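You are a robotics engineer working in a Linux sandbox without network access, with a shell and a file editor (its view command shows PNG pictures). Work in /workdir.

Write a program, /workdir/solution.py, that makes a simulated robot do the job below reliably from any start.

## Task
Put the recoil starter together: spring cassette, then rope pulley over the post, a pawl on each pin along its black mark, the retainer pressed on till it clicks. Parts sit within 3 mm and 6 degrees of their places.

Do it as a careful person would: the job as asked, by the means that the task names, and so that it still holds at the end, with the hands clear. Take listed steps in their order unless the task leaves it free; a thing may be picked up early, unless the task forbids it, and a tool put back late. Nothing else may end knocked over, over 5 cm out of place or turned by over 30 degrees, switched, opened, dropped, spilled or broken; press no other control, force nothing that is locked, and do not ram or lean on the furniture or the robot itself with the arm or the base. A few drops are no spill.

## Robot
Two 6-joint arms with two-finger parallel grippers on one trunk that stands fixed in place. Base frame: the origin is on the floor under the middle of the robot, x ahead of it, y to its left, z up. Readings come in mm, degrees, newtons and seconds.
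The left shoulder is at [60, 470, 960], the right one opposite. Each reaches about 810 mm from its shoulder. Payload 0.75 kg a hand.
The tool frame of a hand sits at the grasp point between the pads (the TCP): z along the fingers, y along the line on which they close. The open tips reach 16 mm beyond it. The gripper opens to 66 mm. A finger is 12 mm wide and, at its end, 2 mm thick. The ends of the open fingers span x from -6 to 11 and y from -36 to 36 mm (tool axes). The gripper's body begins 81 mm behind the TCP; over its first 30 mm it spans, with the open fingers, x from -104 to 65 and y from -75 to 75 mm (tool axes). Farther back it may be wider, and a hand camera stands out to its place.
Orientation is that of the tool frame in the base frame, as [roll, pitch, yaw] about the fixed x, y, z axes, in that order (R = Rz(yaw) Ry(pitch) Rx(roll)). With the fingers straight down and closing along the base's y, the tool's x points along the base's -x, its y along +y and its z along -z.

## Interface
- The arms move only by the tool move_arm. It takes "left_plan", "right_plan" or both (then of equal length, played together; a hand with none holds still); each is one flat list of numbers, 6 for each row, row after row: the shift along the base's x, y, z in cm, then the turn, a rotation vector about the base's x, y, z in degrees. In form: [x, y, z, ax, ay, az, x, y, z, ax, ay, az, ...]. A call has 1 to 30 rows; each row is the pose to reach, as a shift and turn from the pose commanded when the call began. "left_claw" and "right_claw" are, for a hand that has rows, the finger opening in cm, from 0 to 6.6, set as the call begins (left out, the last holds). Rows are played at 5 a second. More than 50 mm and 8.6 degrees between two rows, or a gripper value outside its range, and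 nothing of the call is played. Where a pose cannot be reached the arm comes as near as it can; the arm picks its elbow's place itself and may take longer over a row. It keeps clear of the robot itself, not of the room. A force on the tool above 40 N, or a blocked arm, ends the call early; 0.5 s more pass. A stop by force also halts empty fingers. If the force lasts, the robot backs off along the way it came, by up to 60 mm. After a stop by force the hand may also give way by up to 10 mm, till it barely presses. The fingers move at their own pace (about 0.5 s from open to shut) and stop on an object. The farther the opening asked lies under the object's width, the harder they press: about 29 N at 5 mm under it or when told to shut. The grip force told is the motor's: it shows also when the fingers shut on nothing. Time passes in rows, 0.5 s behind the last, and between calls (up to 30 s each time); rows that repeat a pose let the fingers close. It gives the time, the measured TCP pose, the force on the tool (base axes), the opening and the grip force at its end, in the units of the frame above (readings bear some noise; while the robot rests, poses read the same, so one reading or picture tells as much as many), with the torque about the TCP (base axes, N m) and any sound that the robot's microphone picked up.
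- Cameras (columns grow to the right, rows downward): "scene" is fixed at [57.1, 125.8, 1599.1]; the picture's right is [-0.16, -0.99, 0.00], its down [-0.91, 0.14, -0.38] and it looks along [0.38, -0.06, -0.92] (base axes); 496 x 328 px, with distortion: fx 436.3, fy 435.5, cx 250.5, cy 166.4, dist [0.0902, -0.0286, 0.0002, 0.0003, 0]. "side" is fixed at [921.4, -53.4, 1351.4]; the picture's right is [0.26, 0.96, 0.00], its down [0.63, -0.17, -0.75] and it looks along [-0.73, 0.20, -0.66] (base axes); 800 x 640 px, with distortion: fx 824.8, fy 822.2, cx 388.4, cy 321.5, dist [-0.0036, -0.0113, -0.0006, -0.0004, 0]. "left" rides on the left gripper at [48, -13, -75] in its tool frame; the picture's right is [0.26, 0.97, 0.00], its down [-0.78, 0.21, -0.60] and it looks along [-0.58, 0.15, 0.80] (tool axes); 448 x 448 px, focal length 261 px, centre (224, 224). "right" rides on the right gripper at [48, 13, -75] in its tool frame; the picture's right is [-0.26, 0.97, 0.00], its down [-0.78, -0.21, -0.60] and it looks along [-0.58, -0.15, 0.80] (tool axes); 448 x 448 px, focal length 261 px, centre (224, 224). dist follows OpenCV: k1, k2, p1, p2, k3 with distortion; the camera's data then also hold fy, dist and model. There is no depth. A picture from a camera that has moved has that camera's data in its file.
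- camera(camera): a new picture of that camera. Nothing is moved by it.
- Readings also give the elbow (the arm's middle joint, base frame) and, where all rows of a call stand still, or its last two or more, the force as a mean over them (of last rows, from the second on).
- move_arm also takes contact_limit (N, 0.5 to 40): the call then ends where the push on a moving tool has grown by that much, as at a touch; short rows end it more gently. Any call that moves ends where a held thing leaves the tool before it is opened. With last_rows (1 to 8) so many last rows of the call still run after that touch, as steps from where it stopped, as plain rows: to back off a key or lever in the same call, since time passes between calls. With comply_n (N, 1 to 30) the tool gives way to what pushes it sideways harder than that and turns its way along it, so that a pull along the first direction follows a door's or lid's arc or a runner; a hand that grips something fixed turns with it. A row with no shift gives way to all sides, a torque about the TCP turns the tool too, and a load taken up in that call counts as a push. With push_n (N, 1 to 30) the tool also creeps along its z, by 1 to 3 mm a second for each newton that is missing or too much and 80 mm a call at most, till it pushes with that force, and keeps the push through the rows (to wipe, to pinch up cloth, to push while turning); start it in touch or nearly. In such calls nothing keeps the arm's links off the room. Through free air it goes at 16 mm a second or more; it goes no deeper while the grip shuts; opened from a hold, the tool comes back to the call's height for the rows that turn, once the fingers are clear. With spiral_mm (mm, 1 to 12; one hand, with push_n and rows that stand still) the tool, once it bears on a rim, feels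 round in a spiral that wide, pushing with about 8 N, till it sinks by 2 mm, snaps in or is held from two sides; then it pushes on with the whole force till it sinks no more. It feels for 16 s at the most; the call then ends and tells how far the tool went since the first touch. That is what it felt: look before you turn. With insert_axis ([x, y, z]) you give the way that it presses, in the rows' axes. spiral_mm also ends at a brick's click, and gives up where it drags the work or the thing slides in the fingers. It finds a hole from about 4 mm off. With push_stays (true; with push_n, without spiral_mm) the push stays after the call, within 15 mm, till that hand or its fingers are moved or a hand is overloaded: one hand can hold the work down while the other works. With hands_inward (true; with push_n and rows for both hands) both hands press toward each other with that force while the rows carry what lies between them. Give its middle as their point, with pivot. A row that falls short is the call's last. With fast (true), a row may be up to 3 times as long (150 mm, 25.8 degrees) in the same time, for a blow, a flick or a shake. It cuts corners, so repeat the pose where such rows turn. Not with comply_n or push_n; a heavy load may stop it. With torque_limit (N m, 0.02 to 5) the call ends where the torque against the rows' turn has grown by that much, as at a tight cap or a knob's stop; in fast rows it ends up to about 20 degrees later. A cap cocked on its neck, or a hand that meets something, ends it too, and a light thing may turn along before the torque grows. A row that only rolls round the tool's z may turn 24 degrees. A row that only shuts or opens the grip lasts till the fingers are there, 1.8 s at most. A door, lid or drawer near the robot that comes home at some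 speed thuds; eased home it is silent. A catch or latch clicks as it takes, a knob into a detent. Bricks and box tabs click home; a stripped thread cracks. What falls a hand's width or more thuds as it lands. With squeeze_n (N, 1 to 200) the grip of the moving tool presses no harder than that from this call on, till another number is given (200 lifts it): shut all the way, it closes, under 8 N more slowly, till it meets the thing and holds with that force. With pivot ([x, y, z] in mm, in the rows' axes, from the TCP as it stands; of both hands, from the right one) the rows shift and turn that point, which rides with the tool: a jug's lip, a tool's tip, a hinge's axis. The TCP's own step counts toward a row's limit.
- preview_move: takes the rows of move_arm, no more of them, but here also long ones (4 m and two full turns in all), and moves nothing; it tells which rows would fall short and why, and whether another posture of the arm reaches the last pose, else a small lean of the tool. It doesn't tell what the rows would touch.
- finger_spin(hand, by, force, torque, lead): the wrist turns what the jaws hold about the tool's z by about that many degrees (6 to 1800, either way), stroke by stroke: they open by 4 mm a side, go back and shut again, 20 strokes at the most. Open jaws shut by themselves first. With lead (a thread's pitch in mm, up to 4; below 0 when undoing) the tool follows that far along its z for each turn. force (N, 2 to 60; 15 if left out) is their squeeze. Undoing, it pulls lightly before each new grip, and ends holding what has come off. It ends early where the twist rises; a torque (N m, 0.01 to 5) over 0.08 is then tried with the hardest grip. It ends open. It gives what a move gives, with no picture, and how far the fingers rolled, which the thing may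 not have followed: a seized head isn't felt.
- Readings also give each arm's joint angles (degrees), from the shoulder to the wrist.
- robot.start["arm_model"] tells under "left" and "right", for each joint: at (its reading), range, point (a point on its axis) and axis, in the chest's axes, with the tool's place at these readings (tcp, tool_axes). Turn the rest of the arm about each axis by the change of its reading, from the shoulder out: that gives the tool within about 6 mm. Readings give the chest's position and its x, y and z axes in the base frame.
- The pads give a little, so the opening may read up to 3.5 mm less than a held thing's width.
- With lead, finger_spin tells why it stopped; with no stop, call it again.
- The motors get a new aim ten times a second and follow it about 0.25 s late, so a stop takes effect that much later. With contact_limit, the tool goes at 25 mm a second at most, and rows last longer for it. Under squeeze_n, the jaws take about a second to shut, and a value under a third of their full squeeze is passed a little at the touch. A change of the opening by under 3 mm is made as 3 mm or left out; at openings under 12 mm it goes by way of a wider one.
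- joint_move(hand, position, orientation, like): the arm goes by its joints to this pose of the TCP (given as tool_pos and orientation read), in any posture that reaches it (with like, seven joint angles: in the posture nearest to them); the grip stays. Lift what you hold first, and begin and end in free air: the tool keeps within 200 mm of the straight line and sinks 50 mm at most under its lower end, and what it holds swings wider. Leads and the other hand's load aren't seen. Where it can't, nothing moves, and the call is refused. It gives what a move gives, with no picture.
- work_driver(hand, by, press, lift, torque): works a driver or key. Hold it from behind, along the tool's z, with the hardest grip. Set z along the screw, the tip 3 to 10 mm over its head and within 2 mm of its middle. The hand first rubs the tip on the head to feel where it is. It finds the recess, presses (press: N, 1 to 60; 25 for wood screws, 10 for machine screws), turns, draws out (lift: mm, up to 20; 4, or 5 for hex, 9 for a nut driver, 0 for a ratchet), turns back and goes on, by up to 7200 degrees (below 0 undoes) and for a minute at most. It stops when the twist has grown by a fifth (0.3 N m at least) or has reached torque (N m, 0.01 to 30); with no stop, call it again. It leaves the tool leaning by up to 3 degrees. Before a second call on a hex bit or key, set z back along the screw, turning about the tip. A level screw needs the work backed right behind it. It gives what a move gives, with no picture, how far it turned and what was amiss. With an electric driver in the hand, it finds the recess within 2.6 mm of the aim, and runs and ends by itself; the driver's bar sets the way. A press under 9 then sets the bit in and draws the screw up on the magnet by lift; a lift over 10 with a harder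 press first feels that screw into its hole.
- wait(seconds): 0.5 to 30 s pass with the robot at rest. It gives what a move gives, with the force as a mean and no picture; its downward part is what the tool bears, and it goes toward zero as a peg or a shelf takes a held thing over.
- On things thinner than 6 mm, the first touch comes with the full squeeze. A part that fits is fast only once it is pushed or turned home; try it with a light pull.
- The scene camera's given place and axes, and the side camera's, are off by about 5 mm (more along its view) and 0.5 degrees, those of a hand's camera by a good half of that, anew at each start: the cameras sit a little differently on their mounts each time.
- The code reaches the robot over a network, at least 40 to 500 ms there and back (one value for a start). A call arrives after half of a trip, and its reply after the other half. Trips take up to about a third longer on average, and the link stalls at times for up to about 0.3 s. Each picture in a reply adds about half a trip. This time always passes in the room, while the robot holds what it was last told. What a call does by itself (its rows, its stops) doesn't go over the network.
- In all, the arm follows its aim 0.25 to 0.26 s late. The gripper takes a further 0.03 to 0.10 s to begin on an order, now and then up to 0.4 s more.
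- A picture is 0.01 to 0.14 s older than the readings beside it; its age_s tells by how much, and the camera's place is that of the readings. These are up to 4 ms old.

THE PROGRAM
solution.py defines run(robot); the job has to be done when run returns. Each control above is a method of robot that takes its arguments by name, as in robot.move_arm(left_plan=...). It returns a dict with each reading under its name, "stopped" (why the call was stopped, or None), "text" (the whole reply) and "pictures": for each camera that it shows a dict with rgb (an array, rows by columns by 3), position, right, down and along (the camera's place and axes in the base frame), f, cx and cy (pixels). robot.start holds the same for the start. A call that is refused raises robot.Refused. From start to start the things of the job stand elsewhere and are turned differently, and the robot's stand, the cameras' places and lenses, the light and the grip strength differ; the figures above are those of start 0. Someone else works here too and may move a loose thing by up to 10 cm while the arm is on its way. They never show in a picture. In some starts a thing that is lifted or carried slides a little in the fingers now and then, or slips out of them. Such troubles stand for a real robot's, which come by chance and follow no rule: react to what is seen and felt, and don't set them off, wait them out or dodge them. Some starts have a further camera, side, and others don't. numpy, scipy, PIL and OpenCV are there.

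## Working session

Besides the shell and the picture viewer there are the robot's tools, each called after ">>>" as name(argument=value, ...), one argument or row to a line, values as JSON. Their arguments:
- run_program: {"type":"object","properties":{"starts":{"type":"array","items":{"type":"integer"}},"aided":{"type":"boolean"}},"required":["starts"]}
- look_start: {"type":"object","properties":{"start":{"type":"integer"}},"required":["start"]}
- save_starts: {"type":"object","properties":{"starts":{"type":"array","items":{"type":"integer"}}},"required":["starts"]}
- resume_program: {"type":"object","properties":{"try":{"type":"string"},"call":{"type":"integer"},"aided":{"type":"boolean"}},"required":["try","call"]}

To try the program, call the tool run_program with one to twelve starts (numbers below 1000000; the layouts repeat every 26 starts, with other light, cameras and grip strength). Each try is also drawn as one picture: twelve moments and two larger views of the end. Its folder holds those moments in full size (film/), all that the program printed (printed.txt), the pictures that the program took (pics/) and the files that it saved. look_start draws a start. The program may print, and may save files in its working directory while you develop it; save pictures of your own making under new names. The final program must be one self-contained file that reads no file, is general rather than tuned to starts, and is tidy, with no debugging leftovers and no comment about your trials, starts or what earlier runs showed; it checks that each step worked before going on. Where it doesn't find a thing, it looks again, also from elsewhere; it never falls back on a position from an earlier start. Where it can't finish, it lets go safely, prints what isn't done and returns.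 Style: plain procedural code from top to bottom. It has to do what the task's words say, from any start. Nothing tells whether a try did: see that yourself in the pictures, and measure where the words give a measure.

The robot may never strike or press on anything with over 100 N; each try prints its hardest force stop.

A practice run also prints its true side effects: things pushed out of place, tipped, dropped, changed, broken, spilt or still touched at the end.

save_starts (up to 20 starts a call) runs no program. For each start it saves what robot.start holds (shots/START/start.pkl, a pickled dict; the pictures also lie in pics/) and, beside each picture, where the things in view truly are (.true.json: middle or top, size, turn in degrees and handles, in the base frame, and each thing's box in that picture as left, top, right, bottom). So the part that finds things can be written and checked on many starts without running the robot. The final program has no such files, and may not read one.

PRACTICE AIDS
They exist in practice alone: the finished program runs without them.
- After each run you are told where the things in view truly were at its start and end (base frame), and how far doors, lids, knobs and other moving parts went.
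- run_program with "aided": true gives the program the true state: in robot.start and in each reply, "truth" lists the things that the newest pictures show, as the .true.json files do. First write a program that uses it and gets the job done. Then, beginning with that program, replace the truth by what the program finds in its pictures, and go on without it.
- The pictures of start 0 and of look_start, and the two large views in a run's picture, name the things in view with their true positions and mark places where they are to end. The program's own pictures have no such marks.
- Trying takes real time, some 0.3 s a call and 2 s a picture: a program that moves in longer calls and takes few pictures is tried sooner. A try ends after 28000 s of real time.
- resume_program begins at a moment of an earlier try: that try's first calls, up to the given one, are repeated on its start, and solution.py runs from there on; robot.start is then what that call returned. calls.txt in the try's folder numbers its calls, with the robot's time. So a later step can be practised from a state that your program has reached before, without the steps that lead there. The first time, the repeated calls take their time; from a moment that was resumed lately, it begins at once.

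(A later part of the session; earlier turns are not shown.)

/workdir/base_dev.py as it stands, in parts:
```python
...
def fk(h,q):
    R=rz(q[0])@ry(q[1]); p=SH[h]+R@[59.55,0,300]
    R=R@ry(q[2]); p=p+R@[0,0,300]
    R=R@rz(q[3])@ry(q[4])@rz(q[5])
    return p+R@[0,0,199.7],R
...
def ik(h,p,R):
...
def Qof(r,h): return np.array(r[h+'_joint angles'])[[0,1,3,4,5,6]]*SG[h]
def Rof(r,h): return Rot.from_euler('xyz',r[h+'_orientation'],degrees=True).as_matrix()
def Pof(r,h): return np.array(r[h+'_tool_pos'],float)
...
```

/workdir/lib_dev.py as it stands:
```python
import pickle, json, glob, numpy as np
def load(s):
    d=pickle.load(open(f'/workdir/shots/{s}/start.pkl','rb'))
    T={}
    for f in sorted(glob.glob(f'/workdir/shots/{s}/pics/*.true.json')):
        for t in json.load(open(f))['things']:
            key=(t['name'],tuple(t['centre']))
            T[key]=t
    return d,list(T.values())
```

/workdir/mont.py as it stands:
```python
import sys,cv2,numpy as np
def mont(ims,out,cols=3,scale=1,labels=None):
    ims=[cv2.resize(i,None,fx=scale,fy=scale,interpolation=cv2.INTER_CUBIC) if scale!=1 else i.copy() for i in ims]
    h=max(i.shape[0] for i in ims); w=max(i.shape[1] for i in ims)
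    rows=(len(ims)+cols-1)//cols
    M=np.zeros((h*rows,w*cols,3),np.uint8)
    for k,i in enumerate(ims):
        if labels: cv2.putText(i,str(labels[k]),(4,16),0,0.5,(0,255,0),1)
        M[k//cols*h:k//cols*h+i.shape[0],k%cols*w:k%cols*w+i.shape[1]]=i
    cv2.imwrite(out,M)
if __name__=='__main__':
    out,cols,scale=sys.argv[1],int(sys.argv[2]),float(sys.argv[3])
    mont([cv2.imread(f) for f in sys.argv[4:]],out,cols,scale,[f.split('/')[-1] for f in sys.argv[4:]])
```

```bash
cd /workdir; python3 - <<'E'
import pickle,numpy as np
from base_dev import *
np.set_printoptions(precision=2,suppress=True,linewidth=220)
L=pickle.load(open('runs/006_start10/log.pkl','rb'))
M=[e for e in L if e[0]=='move'][-168:]
q0=ik('left',*M[0][2]); print(q0)
m=np.array([ik('left',Pof(e[4],'left'),Rof(e[4],'left'))-q0 for e in M]); c=np.array([ik('left',*e[2])-q0 for e in M])
for j in range(6): print(j,'range of each joint',np.ptp(m[j*28:j*28+28],axis=0), 'mean err',(m-c)[j*28:j*28+28].mean(0))
print(np.array([Qof(e[4],'left') for e in M[28:56]]).T[:3])
print(np.array([e[4]['left_force'] for e in M[28:56]]).T)
print(np.array([e[4]['left_force'] for e in M[0:28]]).T)
print(np.diff([e[4]['time'] for e in M[:10]]))
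# deadband per joint from all moves
for run in ('004_start10','006_start10','007_start11'):
  L=pickle.load(open(f'runs/{run}/log.pkl','rb'))
  for h in ('left','right'):
    M=[e for e in L if e[0]=='move' and e[1]==h and 'out of reach' not in e[4]['text']]
    m=np.array([ik(h,Pof(e[4],h),Rof(e[4],h)) for e in M]); c=np.array([ik(h,*e[2]) for e in M]); dm=np.diff(m,axis=0); er=(m-c)[1:]
    print(run,h,' '.join('[%.2f±%.2f %.2f±%.2f]'%(er[dm[:,j]>1,j].mean(),er[dm[:,j]>1,j].std(),er[dm[:,j]<-1,j].mean(),er[dm[:,j]<-1,j].std()) for j in range(6)))
E
```

```text
[-46.49  35.03  89.9   -0.    55.07  -0.  ]
0 range of each joint [2.72 0.4  0.19 0.5  0.61 0.51] mean err [ 0.45  0.41  0.56 -0.92 -0.02  1.  ]
1 range of each joint [0.25 2.08 0.29 0.4  0.73 0.25] mean err [ 0.25 -0.11  0.58 -0.95 -0.05  1.04]
2 range of each joint [0.13 0.34 2.93 0.27 0.79 0.39] mean err [ 0.34 -0.62  0.69 -0.8  -0.05  0.9 ]
3 range of each joint [0.07 0.18 0.28 3.78 0.69 0.37] mean err [ 0.39 -0.5   0.6  -0.89 -0.06  0.93]
4 range of each joint [0.07 0.12 0.28 0.41 3.18 0.2 ] mean err [ 0.41 -0.42  0.58 -0.79 -0.05  1.  ]
5 range of each joint [0.05 0.08 0.16 0.5  0.79 2.91] mean err [ 0.44 -0.38  0.59 -0.87  0.03  0.93]
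[[-46.6 -46.6 -46.6 -46.6 -46.6 -46.6 -46.5 -46.5 -46.5 -46.5 -46.5 -46.5 -46.5 -46.5 -46.5 -46.5 -46.5 -46.5 -46.5 -46.4 -46.4 -46.4 -46.4 -46.4 -46.4 -46.4 -46.4 -46.4]
 [ 35.2  35.2  35.2  35.3  35.5  35.6  35.9  36.   36.   36.   36.   36.   36.   36.   36.   35.6  35.5  35.3  34.8  34.7  34.7  34.   34.   34.   34.   34.   34.   34.2]
 [ 90.5  90.5  90.5  90.5  90.5  90.5  90.6  90.6  90.6  90.5  90.5  90.5  90.4  90.4  90.4  90.4  90.4  90.4  90.4  90.4  90.4  90.5  90.5  90.5  90.5  90.5  90.5  90.5]]
[[-0.1  3.2  1.   0.1 -2.9 -0.8 -1.8 -1.3 -2.1 -5.8 -0.2 -1.9  1.  -0.1  2.4  5.   3.5  3.6  4.4  4.8  0.   6.4  2.3  0.4  0.  -2.2  0.9 -2.2]
 [-0.5 -2.3 -1.1  0.2  2.8  0.1  0.5  0.   3.1  4.7 -0.5  2.1 -1.7 -0.8 -3.1 -4.7 -4.4 -3.1 -6.1 -6.  -1.8 -6.3 -4.1  0.4  0.5  1.3 -1.   1.6]
 [-1.1 -0.5  1.   1.4  1.8  2.5  1.8  2.7  1.3  1.4 -0.7 -1.1 -2.6 -2.5 -5.  -4.4 -4.5 -5.7 -3.5 -3.8 -5.4 -3.4 -2.6 -1.2  0.2  1.5  2.   1.4]]
[[ 6.1  1.9  1.8  0.   0.6  1.9  4.4  4.1  4.   3.2  5.1  3.4  0.9  0.9  3.7  4.5  5.3  3.3  2.2  2.1  3.3  1.9  1.9  0.   0.5  3.1  4.1  5.5]
 [-6.6 -2.4 -3.4 -1.2 -0.2 -3.5 -6.2 -5.8 -4.3 -2.9 -4.1 -2.4  0.9 -0.1 -1.9 -4.  -5.2 -2.8 -1.3  0.  -1.6 -1.  -2.5  0.5 -2.7 -4.3 -5.2 -6.9]
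 [-4.5 -3.6 -4.1 -3.6 -3.  -3.2 -3.6 -3.1 -3.8 -3.6 -2.7 -2.9 -3.3 -2.9 -2.7 -3.4 -2.3 -2.2 -3.3 -3.  -2.9 -2.5 -1.8 -2.3 -2.9 -1.8 -3.  -3. ]]
[0.8 0.8 0.8 0.8 0.8 0.9 0.7 0.8 0.8]
004_start10 left [0.19±0.18 0.55±0.30] [-0.29±0.87 1.21±0.92] [-0.64±1.00 -0.74±1.37] [1.12±0.01 -1.36±0.11] [1.21±1.33 1.08±1.22] [0.37±0.49 0.57±0.79]
004_start10 right [-0.12±0.28 -0.28±0.12] [-0.84±0.52 0.67±0.51] [0.42±0.58 0.31±1.65] [1.09±0.19 -0.50±0.07] [0.57±1.46 0.49±1.10] [-0.18±0.57 -0.50±0.47]
006_start10 left [-0.01±0.06 0.61±0.14] [-0.75±0.54 1.07±0.56] [-0.25±0.56 0.51±1.10] [-0.70±1.28 -2.05±1.04] [0.18±0.94 0.31±0.56] [1.05±1.35 0.59±0.60]
006_start10 right [-0.66±0.00 -0.35±0.03] [-1.22±0.12 0.30±0.33] [0.64±0.49 1.38±0.67] [5.10±3.28 2.35±1.37] [-0.17±0.64 0.22±0.41] [-2.37±1.78 -4.42±3.76]
007_start11 left [0.08±0.00 nan±nan] [-0.56±0.49 0.95±0.64] [0.24±0.39 0.30±1.13] [0.24±0.78 -1.56±0.68] [0.78±1.31 0.66±1.07] [0.58±1.13 0.53±0.92]
007_start11 right [-0.81±0.18 -0.43±0.00] [0.08±1.02 0.69±0.45] [0.37±0.93 -0.59±1.92] [1.68±0.85 -0.00±0.99] [1.44±1.73 0.56±1.58] [-0.56±0.41 -0.56±0.75]<stdin>:19: RuntimeWarning: Mean of empty slice.
numpy/_core/_methods.py:144: RuntimeWarning: invalid value encountered in scalar divide
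  ret = ret.dtype.type(ret / rcount)
numpy/_core/_methods.py:222: RuntimeWarning: Degrees of freedom <= 0 for slice
  ret = _var(a, axis=axis, dtype=dtype, out=out, ddof=ddof,
numpy/_core/_methods.py:180: RuntimeWarning: invalid value encountered in divide
  arrmean = um.true_divide(arrmean, div, out=arrmean,
numpy/_core/_methods.py:214: RuntimeWarning: invalid value encountered in scalar divide
  ret = ret.dtype.type(ret / rcount)
```

```bash
cd /workdir; python3 - <<'E'
import pickle,numpy as np
from base_dev import *
np.set_printoptions(precision=2,suppress=True,linewidth=220)
L=pickle.load(open('runs/006_start10/log.pkl','rb'))
M=[e for e in L if e[0]=='move'][-168:]
m=np.array([Qof(e[4],'left') for e in M]); c=np.array([ik('left',*e[2]) for e in M])
def J(q):
    p0,R0=fk('left',q); out=[]
    for j in range(6):
        d=np.zeros(6); d[j]=1e-3; p,R=fk('left',q+d); out.append(np.r_[(p-p0)/1000,Rot.from_matrix(R@R0.T).as_rotvec()]/np.radians(1e-3))
    return np.array(out)
tau=np.array([J(q)@np.r_[e[4]['left_force'],e[4]['left_ft_torque']] for q,e in zip(m,M)])
for j in (0,5):
    s=slice(j*28,j*28+28); print('test of joint',j)
    for k in (0,1,2,4): print(k,'err',(m-c)[s,k]); print('  tau',tau[s,k])
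for j in range(6):
    s=slice(j*28,j*28+28); a=np.polyfit((m-c)[s,j],tau[s,j],1); print(j,a,np.std(tau[s,j]-np.polyval(a,(m-c)[s,j])))
E
```

```text
test of joint 0
0 err [ 0.09  0.04 -0.01 -0.06  0.19  0.04 -0.01  0.14  0.39  0.64  0.69  0.64  0.79  0.84  0.69  0.94  0.89  0.84  0.79  0.84  0.69  0.94  0.69  0.44  0.19  0.04 -0.01  0.14]
  tau [-0.11 -0.24 -0.54 -0.47  0.15 -0.43 -0.54 -0.5  -0.08  0.08  0.3   0.28  0.59  0.2   0.57  0.28  0.09  0.3   0.36  0.66  0.58  0.39 -0.08  0.17 -0.63 -0.29 -0.22 -0.32]
1 err [0.67 0.57 0.57 0.57 0.57 0.57 0.57 0.47 0.47 0.47 0.47 0.47 0.47 0.37 0.37 0.37 0.37 0.37 0.37 0.27 0.27 0.27 0.27 0.27 0.27 0.27 0.27 0.27]
  tau [ 0.7   1.05  1.15  1.4   1.13  0.94  0.52  0.35  0.69  0.93  0.14  0.62  1.44  1.12  0.68  0.67 -0.05  0.17  1.04  1.04  0.84  0.88  0.36  1.02  0.93  0.06  0.37 -0.01]
2 err [0.5 0.6 0.6 0.6 0.6 0.5 0.5 0.6 0.6 0.6 0.6 0.6 0.6 0.6 0.5 0.5 0.5 0.6 0.6 0.6 0.5 0.5 0.5 0.5 0.5 0.5 0.6 0.6]
  tau [-2.18 -0.39 -0.54  0.42  0.34 -0.58 -1.85 -1.81 -1.39 -0.77 -1.82 -0.88  0.71  0.33 -0.75 -1.35 -2.12 -1.22 -0.21  0.07 -0.52 -0.1  -0.69  0.59 -0.2  -1.45 -1.68 -2.53]
4 err [-0.27 -0.07 -0.07  0.13  0.23  0.23 -0.17 -0.17 -0.17 -0.17 -0.17 -0.17  0.23  0.33  0.13  0.13 -0.07  0.03  0.03  0.13  0.13  0.13  0.13  0.23  0.23  0.03 -0.27 -0.27]
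  tau [-1.68 -0.72 -0.88 -0.3  -0.28 -0.68 -1.4  -1.33 -1.28 -0.89 -1.33 -0.86 -0.09 -0.25 -0.71 -1.13 -1.37 -1.   -0.58 -0.41 -0.63 -0.35 -0.59 -0.03 -0.5  -0.96 -1.25 -1.72]
test of joint 5
0 err [0.44 0.44 0.44 0.44 0.44 0.44 0.44 0.44 0.44 0.44 0.44 0.44 0.44 0.44 0.44 0.44 0.44 0.44 0.44 0.44 0.44 0.44 0.44 0.44 0.44 0.44 0.44 0.44]
  tau [-0.05 -0.01  0.19 -0.04 -0.36  0.07  0.34 -0.23 -0.01 -0.1   0.2  -0.46 -0.38 -0.13 -0.03 -0.07 -0.25 -0.18  0.1   0.02 -0.4   0.05  0.8  -0.11 -0.05 -0.11 -0.03  0.38]
1 err [-0.43 -0.43 -0.43 -0.43 -0.43 -0.43 -0.43 -0.43 -0.43 -0.43 -0.43 -0.43 -0.43 -0.43 -0.43 -0.43 -0.33 -0.33 -0.33 -0.33 -0.33 -0.33 -0.33 -0.33 -0.33 -0.33 -0.33 -0.33]
  tau [-0.44  0.26  0.28  0.5   0.32  0.7  -0.03 -0.32 -0.2   0.46 -0.32 -0.   -0.21 -0.34  0.    0.08 -0.06 -0.05 -0.31 -0.19  0.22 -0.07 -0.65  0.67 -0.04 -0.04  0.32  0.45]
2 err [0.6 0.6 0.6 0.6 0.6 0.6 0.6 0.6 0.6 0.6 0.6 0.6 0.6 0.6 0.6 0.6 0.6 0.6 0.6 0.6 0.6 0.6 0.6 0.6 0.6 0.6 0.6 0.6]
  tau [-0.02  0.25 -0.02  1.25  1.    1.59 -0.39 -0.34 -0.1   0.41  0.67  0.65 -0.72 -0.52 -0.13  0.6   0.47  0.6  -0.84  0.52  0.72  0.04 -0.37  1.77  0.31 -0.19  0.63  0.3 ]
4 err [-0.27 -0.07 -0.07  0.03  0.03  0.43  0.23  0.13  0.13  0.13  0.13  0.13  0.03 -0.07 -0.07  0.03  0.03  0.03 -0.07  0.03  0.13  0.13  0.03  0.33 -0.07  0.03  0.13  0.13]
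  tau [ 0.06  0.01 -0.12  0.64  0.53  0.78 -0.23 -0.03  0.07  0.15  0.59  0.46 -0.35 -0.16 -0.02  0.31  0.26  0.45 -0.37  0.36  0.35  0.16  0.04  0.92  0.15 -0.19  0.25 -0.  ]
0 [ 0.91 -0.38] 0.2085177769266214
1 [1.18 0.41] 0.36286932666275185
2 [ 4.57 -2.53] 1.0376871228302271
3 [0.22 0.21] 0.0826276577635402
4 [0.92 0.07] 0.2976691929943318
5 [ 0.15 -0.15] 0.052441803770617926
```

```bash
cd /workdir; python3 - <<'E'
import numpy as np,cv2
from lib_dev import load
from base_dev import Pof,Rof
from mont import mont
g=np.mgrid[-130:101:4,-100:101:4,-260:30:4]; P=g.reshape(3,-1).T.astype(float)
free=np.zeros(len(P)); seen=np.zeros(len(P)); ims=[]
def pr(p,X):
    X=(X-p['position'])@np.c_[p['right'],p['down'],p['along']]; x=X[:,:2]/X[:,2:]; r2=(x**2).sum(1,keepdims=True); d=p.get('dist',[0,0]); x=x*(1+d[0]*r2+d[1]*r2*r2)
    return x*[p['f'],p.get('fy',p['f'])]+[p['cx'],p['cy']]
for s in range(26):
    d,_=load(s)
    for c in ('scene','side'):
        p=d['pictures'][c]; im=p['rgb'].astype(float); L=im.mean(2); ref=np.percentile(L,85); br=(L>.68*ref)|(im.max(2)-im.min(2)>45)
        for h in ('left','right'):
            Q=P*([1,1,1] if h=='left' else [1,-1,1]); u=pr(p,Q@Rof(d,h).T+Pof(d,h)).astype(int); ok=(u>=0).all(1)&(u[:,0]<L.shape[1])&(u[:,1]<L.shape[0])
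            seen+=ok; free[ok]+=br[u[ok,1],u[ok,0]]
F=(free/np.maximum(seen,1)).reshape(g.shape[1:])
out=[]
for z in (-40,-72,-88,-104,-120,-140,-170,-210):
    k=(z+260)//4; a=np.clip(F[:,:,k]/.25,0,1); im=cv2.cvtColor(cv2.resize((a*255).astype(np.uint8),None,fx=6,fy=6,interpolation=cv2.INTER_NEAREST),cv2.COLOR_GRAY2BGR)
    for v in range(-100,101,50): cv2.line(im,(0,int((v+132)*1.5)),(400,int((v+132)*1.5)),(0,0,255),1); cv2.line(im,(int((v+102)*1.5),0),(int((v+102)*1.5),400),(0,0,255),1)
    out.append(im)
cr=[]
for s in (1,5,8,13,20,2):
    d,_=load(s); p=d['pictures']['side']; u=pr(p,(Pof(d,'left')+[0,0,80])[None])[0].astype(int); im=np.pad(p['rgb'],((200,200),(200,200),(0,0)))[u[1]+26:u[1]+374,u[0]+47:u[0]+353]
    if im.shape[:2]==(348,306): cr.append((255*(im[:,:,::-1]/255)**.6).astype(np.uint8))
mont(out+cr[:4],'pics/m.png',4,1,[-40,-72,-88,-104,-120,-140,-170,-210,'','','',''])
E
```

```text
(no output)
```

View /workdir/pics/m.png

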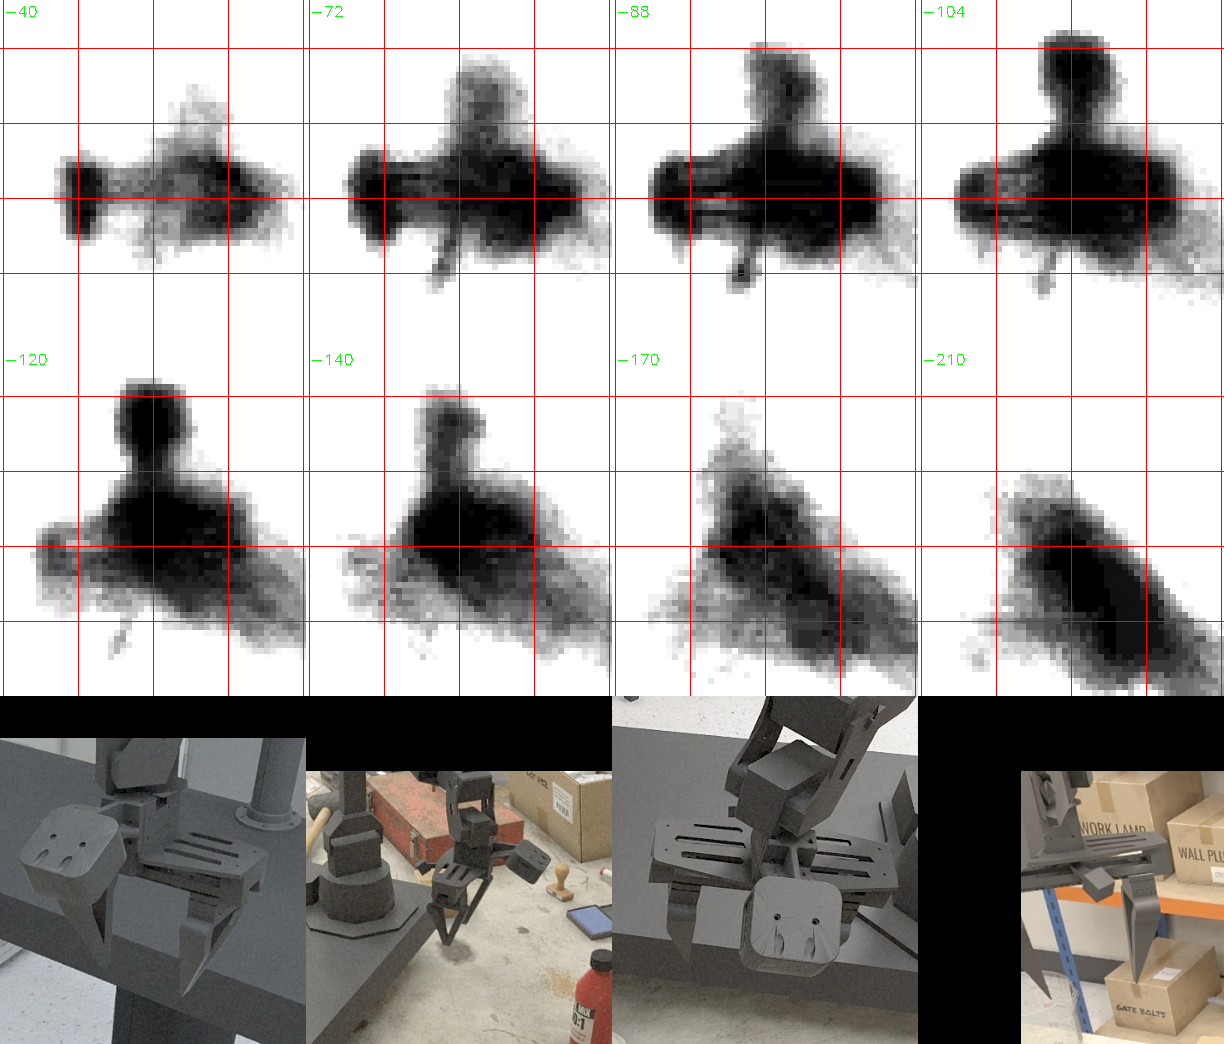

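```bash
cd /workdir && ls && cat base_dev.py && cat vis_dev.py
```

```text
base_dev.py
calib1.py
calib2.py
calib3.py
calib4.py
calib5.py
errs.pkl
h.txt
lib_dev.py
mont.py
pics
runs
shots
solution.py
start0
summary.txt
viewlog.py
vis_dev.py
import numpy as np, pickle, cv2
from scipy.spatial.transform import Rotation as Rot
SH={'left':np.array([60.,470,960]),'right':np.array([60.,-470,960])}
SG={'left':np.array([-1,1,1,-1,1,-1.]),'right':np.ones(6)}
def rz(a): a=np.radians(a);c,s=np.cos(a),np.sin(a);return np.array([[c,-s,0],[s,c,0],[0,0,1]])
def ry(a): a=np.radians(a);c,s=np.cos(a),np.sin(a);return np.array([[c,0,s],[0,1,0],[-s,0,c]])
def fk(h,q):
    R=rz(q[0])@ry(q[1]); p=SH[h]+R@[59.55,0,300]
    R=R@ry(q[2]); p=p+R@[0,0,300]
    R=R@rz(q[3])@ry(q[4])@rz(q[5])
    return p+R@[0,0,199.7],R
LO=np.array([-175,-104,2,-175,-105,-175.]);HI=np.array([175,70,178,175,126,175.])
def ik(h,p,R):
    w=np.array(p)-R[:,2]*199.7-SH[h]
    q1=np.degrees(np.arctan2(w[1],w[0])); r=np.hypot(w[0],w[1]); D=np.hypot(r,w[2]); a=np.hypot(59.55,300); b=300
    c=(D*D-a*a-b*b)/(2*a*b)
    if abs(c)>1: return None
    e=np.arccos(c); off=np.degrees(np.arctan2(59.55,300))
    q2=np.degrees(np.arctan2(r,w[2])-np.arctan2(b*np.sin(e),a+b*np.cos(e)))-off
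    q3=np.degrees(e)+off
    M=(rz(q1)@ry(q2+q3)).T@R
    return np.array([q1,q2,q3,np.degrees(np.arctan2(M[1,2],M[0,2])),np.degrees(np.arccos(np.clip(M[2,2],-1,1))),np.degrees(np.arctan2(M[2,1],-M[2,0]))])
def ok(h,p,R,m=2):
    q=ik(h,p,R); return q is not None and (q>LO+m).all() and (q<HI-m).all() and abs(q[3])<80 and q[4]>3
def Qof(r,h): return np.array(r[h+'_joint angles'])[[0,1,3,4,5,6]]*SG[h]
def Rof(r,h): return Rot.from_euler('xyz',r[h+'_orientation'],degrees=True).as_matrix()
def Pof(r,h): return np.array(r[h+'_tool_pos'],float)
def down(yaw,tilt=0): return rz(yaw)@ry(180-tilt)
class S: cmd={}; log=[]
def init(robot):
    S.r=robot.start; S.robot=robot
    for h in SH: S.cmd[h]=(Pof(S.r,h),Rof(S.r,h))
def play(h,poses,**k):
    p0,R0=S.cmd[h]; rows=[]
    for p,R in poses: rows+=list((p-p0)/10)+list(Rot.from_matrix(R@R0.T).as_rotvec(degrees=True))
    S.r=S.robot.move_arm(**{h+'_plan':[float(x) for x in rows]},**k)
    S.cmd[h]=poses[-1]
    if S.r['stopped'] or 'out of reach' in S.r['text']: print('!!',S.r['stopped'],[l for l in S.r['text'].split('\n') if ' hand ' in l]); S.cmd[h]=(Pof(S.r,h),Rof(S.r,h))
    S.log.append(('move',h,poses[-1],k,{a:b for a,b in S.r.items() if a!='pictures'}))
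    return S.r
def goto(h,p,R,step=40,astep=7,**k):
    p=np.array(p,float); p0,R0=S.cmd[h]
    q0,q1=ik(h,p0,R0),ik(h,p,R)
    n=int(max(1,np.ceil(np.linalg.norm(p-p0)/step),np.ceil(np.abs(q1-q0).sum()/astep/1.3)))
    while True:
        poses=[]
        for i in range(1,n+1):
            Ri=fk(h,q0+(q1-q0)*i/n)[1]; poses.append((p0+(p-p0)*i/n,Ri))
        Rs=[R0]+[x[1] for x in poses]
        if max(Rot.from_matrix(a@b.T).magnitude() for a,b in zip(Rs,Rs[1:]))<np.radians(8.3): break
        n+=1
    for i in range(0,n,20): play(h,poses[i:i+20],**k)
    return S.r
def show(tag,h):
    r=S.r
    print(tag,'t',r['time'],r[h+'_tool_pos'],r[h+'_orientation'],'F',r[h+'_force'],'w',r[h+'_gripper_width'],r[h+'_gripper_force'],r['stopped'])
def snap(name,c):
    r=S.robot.camera(camera=c); S.log.append(('pic',name,c,{a:b for a,b in S.r.items() if a!='pictures'},r['pictures'][c],r.get('truth'))); return r['pictures'][c]
def radial(h,p): return np.degrees(np.arctan2(p[1]-SH[h][1],p[0]-SH[h][0]))
CAM={'left':np.array([48,-13,-75.]),'right':np.array([48,13,-75.])}
ALONG={'left':np.array([-.58,.15,.8]),'right':np.array([-.58,-.15,.8])}
def aim(h,t,R,dist): return np.array(t)-R@ALONG[h]*dist-R@CAM[h]
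def park(h):
    s=1 if h=='left' else -1
    p=S.cmd[h][0].copy(); p[2]=max(p[2],830); goto(h,p,S.cmd[h][1]); d=p-SH[h]; d[2]=0; p=SH[h]+d*min(1,450/np.linalg.norm(d)); p[2]=1000; goto(h,p,down(radial(h,p))); goto(h,[380,s*560,1080],down(0))
import numpy as np, cv2
from scipy.spatial.transform import Rotation as Rot
LUM,RED,WARM=0,1,2
ALL,NEAR,FAR=0,1,-1
def edge(xy,out,z,ch,sign,side=ALL,tag=0):
    n=len(xy); o=np.ones(n)
    # columns: point(3), tangent(3), outward(3), channel, sign, side, tag
    return np.c_[xy,z*o,-out[:,1],out[:,0],0*o,out,0*o,ch*o,sign*o,side*o,tag*o]
def circle(r,n,c=(0,0)):
    a=(np.arange(n)+.5)*2*np.pi/n; u=np.c_[np.cos(a),np.sin(a)]
    return np.array(c)+r*u,u
def drop(r1,r2,L,c=(0,0),ang=0,n=(16,12,7)):
    b=np.arccos((r1-r2)/L)
    a1=b+(np.arange(n[0])+.5)/n[0]*(2*np.pi-2*b); a2=-b+(np.arange(n[2])+.5)/n[2]*2*b
    t=(np.arange(n[1])+.5)/n[1]
    a=np.r_[a1,a2,[b]*n[1],[-b]*n[1]]; s=np.r_[0*a1,0*a2+1,t,t]
    u=np.c_[np.cos(a+ang),np.sin(a+ang)]
    return np.array(c)+np.outer(s*L,[np.cos(ang),np.sin(ang)])+(r1+(r2-r1)*s)[:,None]*u,u
def limbs(c,r,z0,z1,eye,ch,sign,n=8,tag=0):
    d=eye[:2]-c; D=np.hypot(*d); a0=np.arctan2(d[1],d[0]); b=np.arccos(min(1,r/D)); rows=[]
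    for a in (a0+b,a0-b):
        u=np.array([np.cos(a),np.sin(a)])
        for z in np.linspace(z0,z1,n): rows.append([*(c+r*u),z,0,0,1,*u,0,ch,sign,ALL,tag])
    return np.array(rows)
DIM={'housing':dict(Ro=56,Ri=52,H=24,F=3,v0=37,v1=48,vw=1.3,vph=0,Rp=6,Hp=46,Rs=3.9,Rb=56,Lr=65,Lh=2.7,Lz=24,ph=0),
 'pulley':dict(Rf=38,Hf=15,Rh=25,H=24,Ri=6.8,pr=16,m1=6.3,m2=3,mL=18,ma=110,pin=2.5,Hpin=32),
 'pawl':dict(r1=6,r2=3,L=18,H=9,Ri=3.1,r1b=6,r2b=3),
 'retainer':dict(Rf=20,Hf=2.5,Rb=10,H=14,Ri=4.3,Rf0=20),
 'cassette':dict(R=26,H=10,Ri=7,r0=10,dr=2,w=.3,R0=26)}
def model(name,eye,d=None):
    d=d or DIM[name]; g=type('o',(),d); O=np.zeros(2)
    if name=='housing':
        E=[edge(*circle(g.Ro,72),g.H,RED,-1,FAR,1),edge(*circle(g.Ro,72),g.H,LUM,0,NEAR,2),edge(*circle(g.Ri,72),g.H,LUM,1,FAR,3),edge(*circle(g.Ri,72),g.H,LUM,0,NEAR,3)]
        for k in range(24):
            a=np.radians(k*15+g.vph); u=np.array([np.cos(a),np.sin(a)]); v=np.array([-u[1],u[0]])
            rr=np.array([.25,.5,.75,.25,.5,.75,0,1])*(g.v1-g.v0)+g.v0; ss=np.array([1,1,1,-1,-1,-1,0,0])
            out=np.outer(ss,v); out[6]=-u; out[7]=u
            E.append(edge(np.outer(rr,u)+np.outer(ss*g.vw,v),out,g.F,RED,1,ALL,4))
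        for k in range(3):
            a=np.radians(-90+120*k+g.ph); E.append(edge(*circle(g.Lh,8,g.Lr*np.array([np.cos(a),np.sin(a)])),g.Lz,RED,1,FAR,7))
        E+=[limbs(O,g.Rp,g.F+3,42,eye,RED,1,12,5),edge(*circle(g.Rp,16),g.F,RED,1,NEAR,6),edge(*circle(g.Rs,16),55,LUM,0,ALL,8)]
        return np.vstack(E),[(0,0,-g.Ri+1,0,g.H),(0,0,g.Rp+1,g.F,55)]
    if name=='pulley':
        E=[edge(*circle(g.Rf,60),g.Hf,LUM,0,ALL,1),edge(*circle(g.Rh,48),g.H,LUM,-1,ALL,2),edge(*circle(g.Ri,20),g.H,LUM,1,ALL,3)]; S=[(0,0,g.Rh+.5,0,g.H-.5)]
        for s in (0,1):
            c=np.array([g.pr*(1-2*s),0]); E.append(edge(*drop(g.m1,g.m2,g.mL,c,np.radians(g.ma+180*s)),g.H,LUM,1,ALL,4)); S.append((*c,g.pin+.7,g.H,g.Hpin+.5))
        return np.vstack(E),S
    if name=='pawl':
        o=drop(g.r1,g.r2,g.L); b=drop(g.r1b,g.r2b,g.L)
        return np.vstack([edge(*o,g.H,WARM,-1,FAR,1),edge(*o,g.H,LUM,-1,NEAR,2),edge(*b,0,WARM,-1,NEAR,3),edge(*circle(g.Ri,16),g.H,LUM,1,ALL,4)]),[]
    if name=='retainer':
        return np.vstack([edge(*circle(g.Rf,56),g.Hf,WARM,-1,FAR,1),edge(*circle(g.Rf,56),g.Hf,LUM,-1,NEAR,2),edge(*circle(g.Rf0,56),0,WARM,-1,NEAR,3),edge(*circle(g.Rb,32),g.H,LUM,0,ALL,4),edge(*circle(g.Ri,20),g.H,LUM,1,ALL,5),limbs(O,g.Rb,g.Hf+2,g.H-2,eye,LUM,1,5,6),edge(*circle(g.Rb,32),g.Hf,LUM,1,NEAR,7)]),[(0,0,g.Rb+.5,0,g.H-.5)]
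    if name=='cassette':
        E=[edge(*circle(g.R,60),g.H,LUM,0,FAR,1),edge(*circle(g.R0,60),0,LUM,0,NEAR,2),edge(*circle(g.Ri,24),g.H,LUM,1,ALL,3)]
        for k in range(8):
            for s in (-1,1): E.append(edge(*circle(g.r0+k*g.dr+s*g.w,24),g.H,LUM,s,ALL,4))
        return np.vstack(E),[]
def visible(E,solids,eye):
    P=E[:,:3]; v=eye-P; facing=(v*E[:,6:9]).sum(1)/np.linalg.norm(v,axis=1)
    ok=(E[:,11]==0)|((E[:,11]==1)&(facing>0.15))|((E[:,11]==-1)&(facing<-0.03))
    for cx,cy,r,z0,z1 in solids:
        Q=P[:,:2]-[cx,cy]; below=P[:,2]<z1-.6; w=v[:,:2]/v[:,2:]
        if r<0: ok&=~(below&(np.hypot(*Q.T)<-r+2)&(np.hypot(*(Q+w*(z1-P[:,2:])).T)>-r)); continue
        t=np.clip(-(Q*w).sum(1)/((w*w).sum(1)+1e-9),np.maximum(z0-P[:,2],0),np.maximum(z1-P[:,2],0))
        ok&=~(below&(np.hypot(*(Q+w*t[:,None]).T)<r)&(np.hypot(*Q.T)>r+.01))
    return ok
def channels(rgb):
    x=(rgb.astype(np.float32)/255)**2.2
    r,g,b=x[...,0],x[...,1],x[...,2]
    return [x.mean(2),r-(g+b)/2,r-b]
def cam_of(p):
    R=np.c_[p['right'],p['down'],p['along']]; u,s,vt=np.linalg.svd(R); T=np.eye(4); T[:3,:3]=u@vt; T[:3,3]=p['position']; return T
def proj(p,X): return X[:,:2]/X[:,2:]*p['f']+[p['cx']-.5,p['cy']-.5]
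def tf(T,P): return P@T[:3,:3].T+T[:3,3]
def pose(xyz,yaw=0):
    T=np.eye(4); T[:3,:3]=Rot.from_euler('z',yaw,degrees=True).as_matrix(); T[:3,3]=xyz; return T
def dT(x):
    T=np.eye(4); T[:3,:3]=Rot.from_rotvec(x[:3]).as_matrix(); T[:3,3]=x[3:]; return T
inv=np.linalg.inv
def imgeo(p,T,E):
    X=tf(T,E[:,:3]); uv=proj(p,X); t=proj(p,X+.01*E[:,3:6]@T[:3,:3].T)-uv; o=proj(p,X+.01*E[:,6:9]@T[:3,:3].T)-uv
    n=np.c_[-t[:,1],t[:,0]]; n/=np.linalg.norm(n,axis=1)[:,None]+1e-12; n*=np.where((n*o).sum(1)<0,-1,1)[:,None]
    return X,uv,n
def measure(p,C,E,uv,n,rng,mask):
    s=np.arange(-rng-1,rng+1.01,.5); t=np.c_[-n[:,1],n[:,0]]
    prof=np.zeros((len(E),len(s)),np.float32); lum=prof.copy()
    for k in (-.7,0,.7):
        G=(uv[:,None]+n[:,None]*s[None,:,None]+k*t[:,None]).astype(np.float32)
        V=np.stack([cv2.remap(c,G[...,0],G[...,1],cv2.INTER_CUBIC) for c in C]); prof+=V[E[:,9].astype(int),np.arange(len(E))]/3; lum+=V[0]/3
    g=(prof[:,2:]-prof[:,:-2]); s=s[1:-1]; g=np.where(E[:,10:11]==0,np.abs(g),g*E[:,10:11])
    rel=g/(lum.mean(1,keepdims=True)+.01)
    peak=(g[:,1:-1]>=g[:,2:])&(g[:,1:-1]>g[:,:-2])
    sc=np.where(peak,np.sqrt(np.maximum(rel[:,1:-1],0))*np.exp(-.5*(s[1:-1]/rng)**2),0); k=sc.argmax(1)+1; i=np.arange(len(E))
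    a,b,c=g[i,k-1],g[i,k],g[i,k+1]; off=s[k]+.25*(a-c)/np.minimum(a-2*b+c,-1e-9)
    st=np.where(sc.max(1)>0,rel[i,k],0)
    return off,st
def usable(p,T,E,S,mask):
    eye=inv(T)[:3,3]; ok=visible(E,S,eye); X,uv,n=imgeo(p,T,E)
    ok&=(X[:,2]>20)&(uv>4).all(1)&(uv<443).all(1); ij=np.clip(np.round(uv).astype(int),0,447)
    if mask is not None: ok&=~mask[ij[:,1],ij[:,0]]
    return ok,X,uv,n
def fit(p,name,T,mask=None,ranges=(6,4,3,2,2,1.5,1.5),sig=(4,20),d=None,tags=None):
    C=p.setdefault('C',channels(p['rgb'])); T0=T.copy()
    for rng in ranges:
        E,S=model(name,inv(T)[:3,3],d); ok,X,uv,n=usable(p,T,E,S,mask)
        if tags is not None: ok&=np.isin(E[:,12],tags)
        if ok.sum()<12: return T,0,0
        E,X,uv,n=E[ok],X[ok],uv[ok],n[ok]; off,st=measure(p,C,E,uv,n,rng,mask)
        gX=np.c_[n*p['f']/X[:,2:],-(n*X[:,:2]).sum(1)*p['f']/X[:,2]**2]@T[:3,:3]; J=np.c_[np.cross(E[:,:3],gX),gX]
        D=inv(T0)@T; x0=np.r_[Rot.from_matrix(D[:3,:3]).as_rotvec(),D[:3,3]]; Pr=np.diag(np.r_[[np.radians(sig[0])**-2]*3,[sig[1]**-2.]*3])*(rng*.4)**2
        x=np.zeros(6); w0=np.clip(st/.15,0,1)*(st>.03)
        for it in range(6):
            w=w0/(1+((off-J@x)/(rng*.25))**2)**(1 if it<3 else 2); x=np.linalg.solve((J*w[:,None]).T@J+Pr,J.T@(w*off)-Pr@x0)
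        T=T@dT(x)
    return T,float(((np.abs(off-J@x)<.7)&(st>.03)).mean()),len(E)
def draw(p,name,T,im,z=1,mask=None,d=None,col=(0,255,0)):
    E,S=model(name,inv(T)[:3,3],d); ok,X,uv,n=usable(p,T,E,S,mask)
    for u in uv[ok]: cv2.circle(im,tuple(np.round(((u+.5)*z-.5)*16).astype(int)),12,col,-1,cv2.LINE_AA,4)
def finger_mask(h):
    m=np.zeros((448,448),np.uint8)
    A=np.array([[0,158],[150,141],[152,180],[0,448]]); B=np.array([[448,255],[320,186],[302,215],[345,448],[448,448]])
    for Q in (A,B):
        if h=='right': Q=np.c_[448-Q[:,0],Q[:,1]]
        cv2.fillPoly(m,[Q],1)
    return cv2.dilate(m,np.ones((9,9),np.uint8))>0
def coarse(p,name,T,mask,span=30,step=2,yaws=(0,),tags=None):
    C=p.setdefault('C',channels(p['rgb'])); L=cv2.GaussianBlur(C[0],(0,0),4)+.01
    G=np.stack([np.stack([cv2.Sobel(cv2.GaussianBlur(c,(0,0),1.6),cv2.CV_32F,*k)/8/L for k in ((1,0),(0,1))],-1) for c in C]); G/=np.sqrt((G**2).sum(-1,keepdims=True)+.04**2)
    if mask is not None: G[:,mask]=0
    best=(-9,None)
    for y in yaws:
        Ty=T@pose([0,0,0],y); E,S=model(name,inv(Ty)[:3,3]); ok=visible(E,S,inv(Ty)[:3,3])
        if tags is not None: ok&=np.isin(E[:,12],tags)
        E=E[ok]; X,uv,n=imgeo(p,Ty,E); a=np.arange(-span,span+.1,step)
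        for dx in a:
            D=np.c_[0*a+dx,a,0*a]@Ty[:3,:3].T; U=np.round(proj(p,(X[None]+D[:,None]).reshape(-1,3))).astype(int).clip(0,447).reshape(len(a),-1,2)
            s=(G[E[:,9].astype(int),U[...,1],U[...,0]]*n).sum(-1); s=np.where(E[:,10]==0,np.abs(s)*.5,s*E[:,10]).mean(1); k=s.argmax()
            if s[k]>best[0]: best=(s[k],Ty@pose([dx,a[k],0]))
    return best[1],best[0]
DIM['pulley'].update({'Rf': 38.9, 'Hf': 13.3, 'Rh': 26.6, 'H': 23, 'Ri': 7.6, 'pr': 17.0, 'm1': 6.6, 'm2': 3.02, 'mL': 18.92, 'ma': 101.9})
DIM['retainer'].update({'Rf': 20.9, 'Hf': 2.9, 'Rb': 10.95, 'H': 14.1, 'Ri': 4.94, 'Rf0': 20.9})
DIM['cassette'].update({'R': 27.4, 'H': 10.3, 'Ri': 7.62, 'r0': 11.35, 'dr': 1.991, 'w': 0.43, 'R0': 27.5})
DIM['pawl'].update({'r1': 6.12, 'r2': 2.56, 'L': 19, 'H': 9.2, 'Ri': 2.92, 'r1b': 6.2, 'r2b': 2.65})
DIM['housing'].update({'Ro': 55.7, 'Ri': 52.1, 'H': 22, 'F': 4, 'v0': 36.1, 'v1': 49.35, 'vw': 1.53, 'vph': 0, 'Rp': 7.0, 'Hp': 46, 'Rs': 3.3, 'Rb': 56, 'Lr': 63.3, 'Lh': 2.66, 'Lz': 22, 'ph': 0})
```

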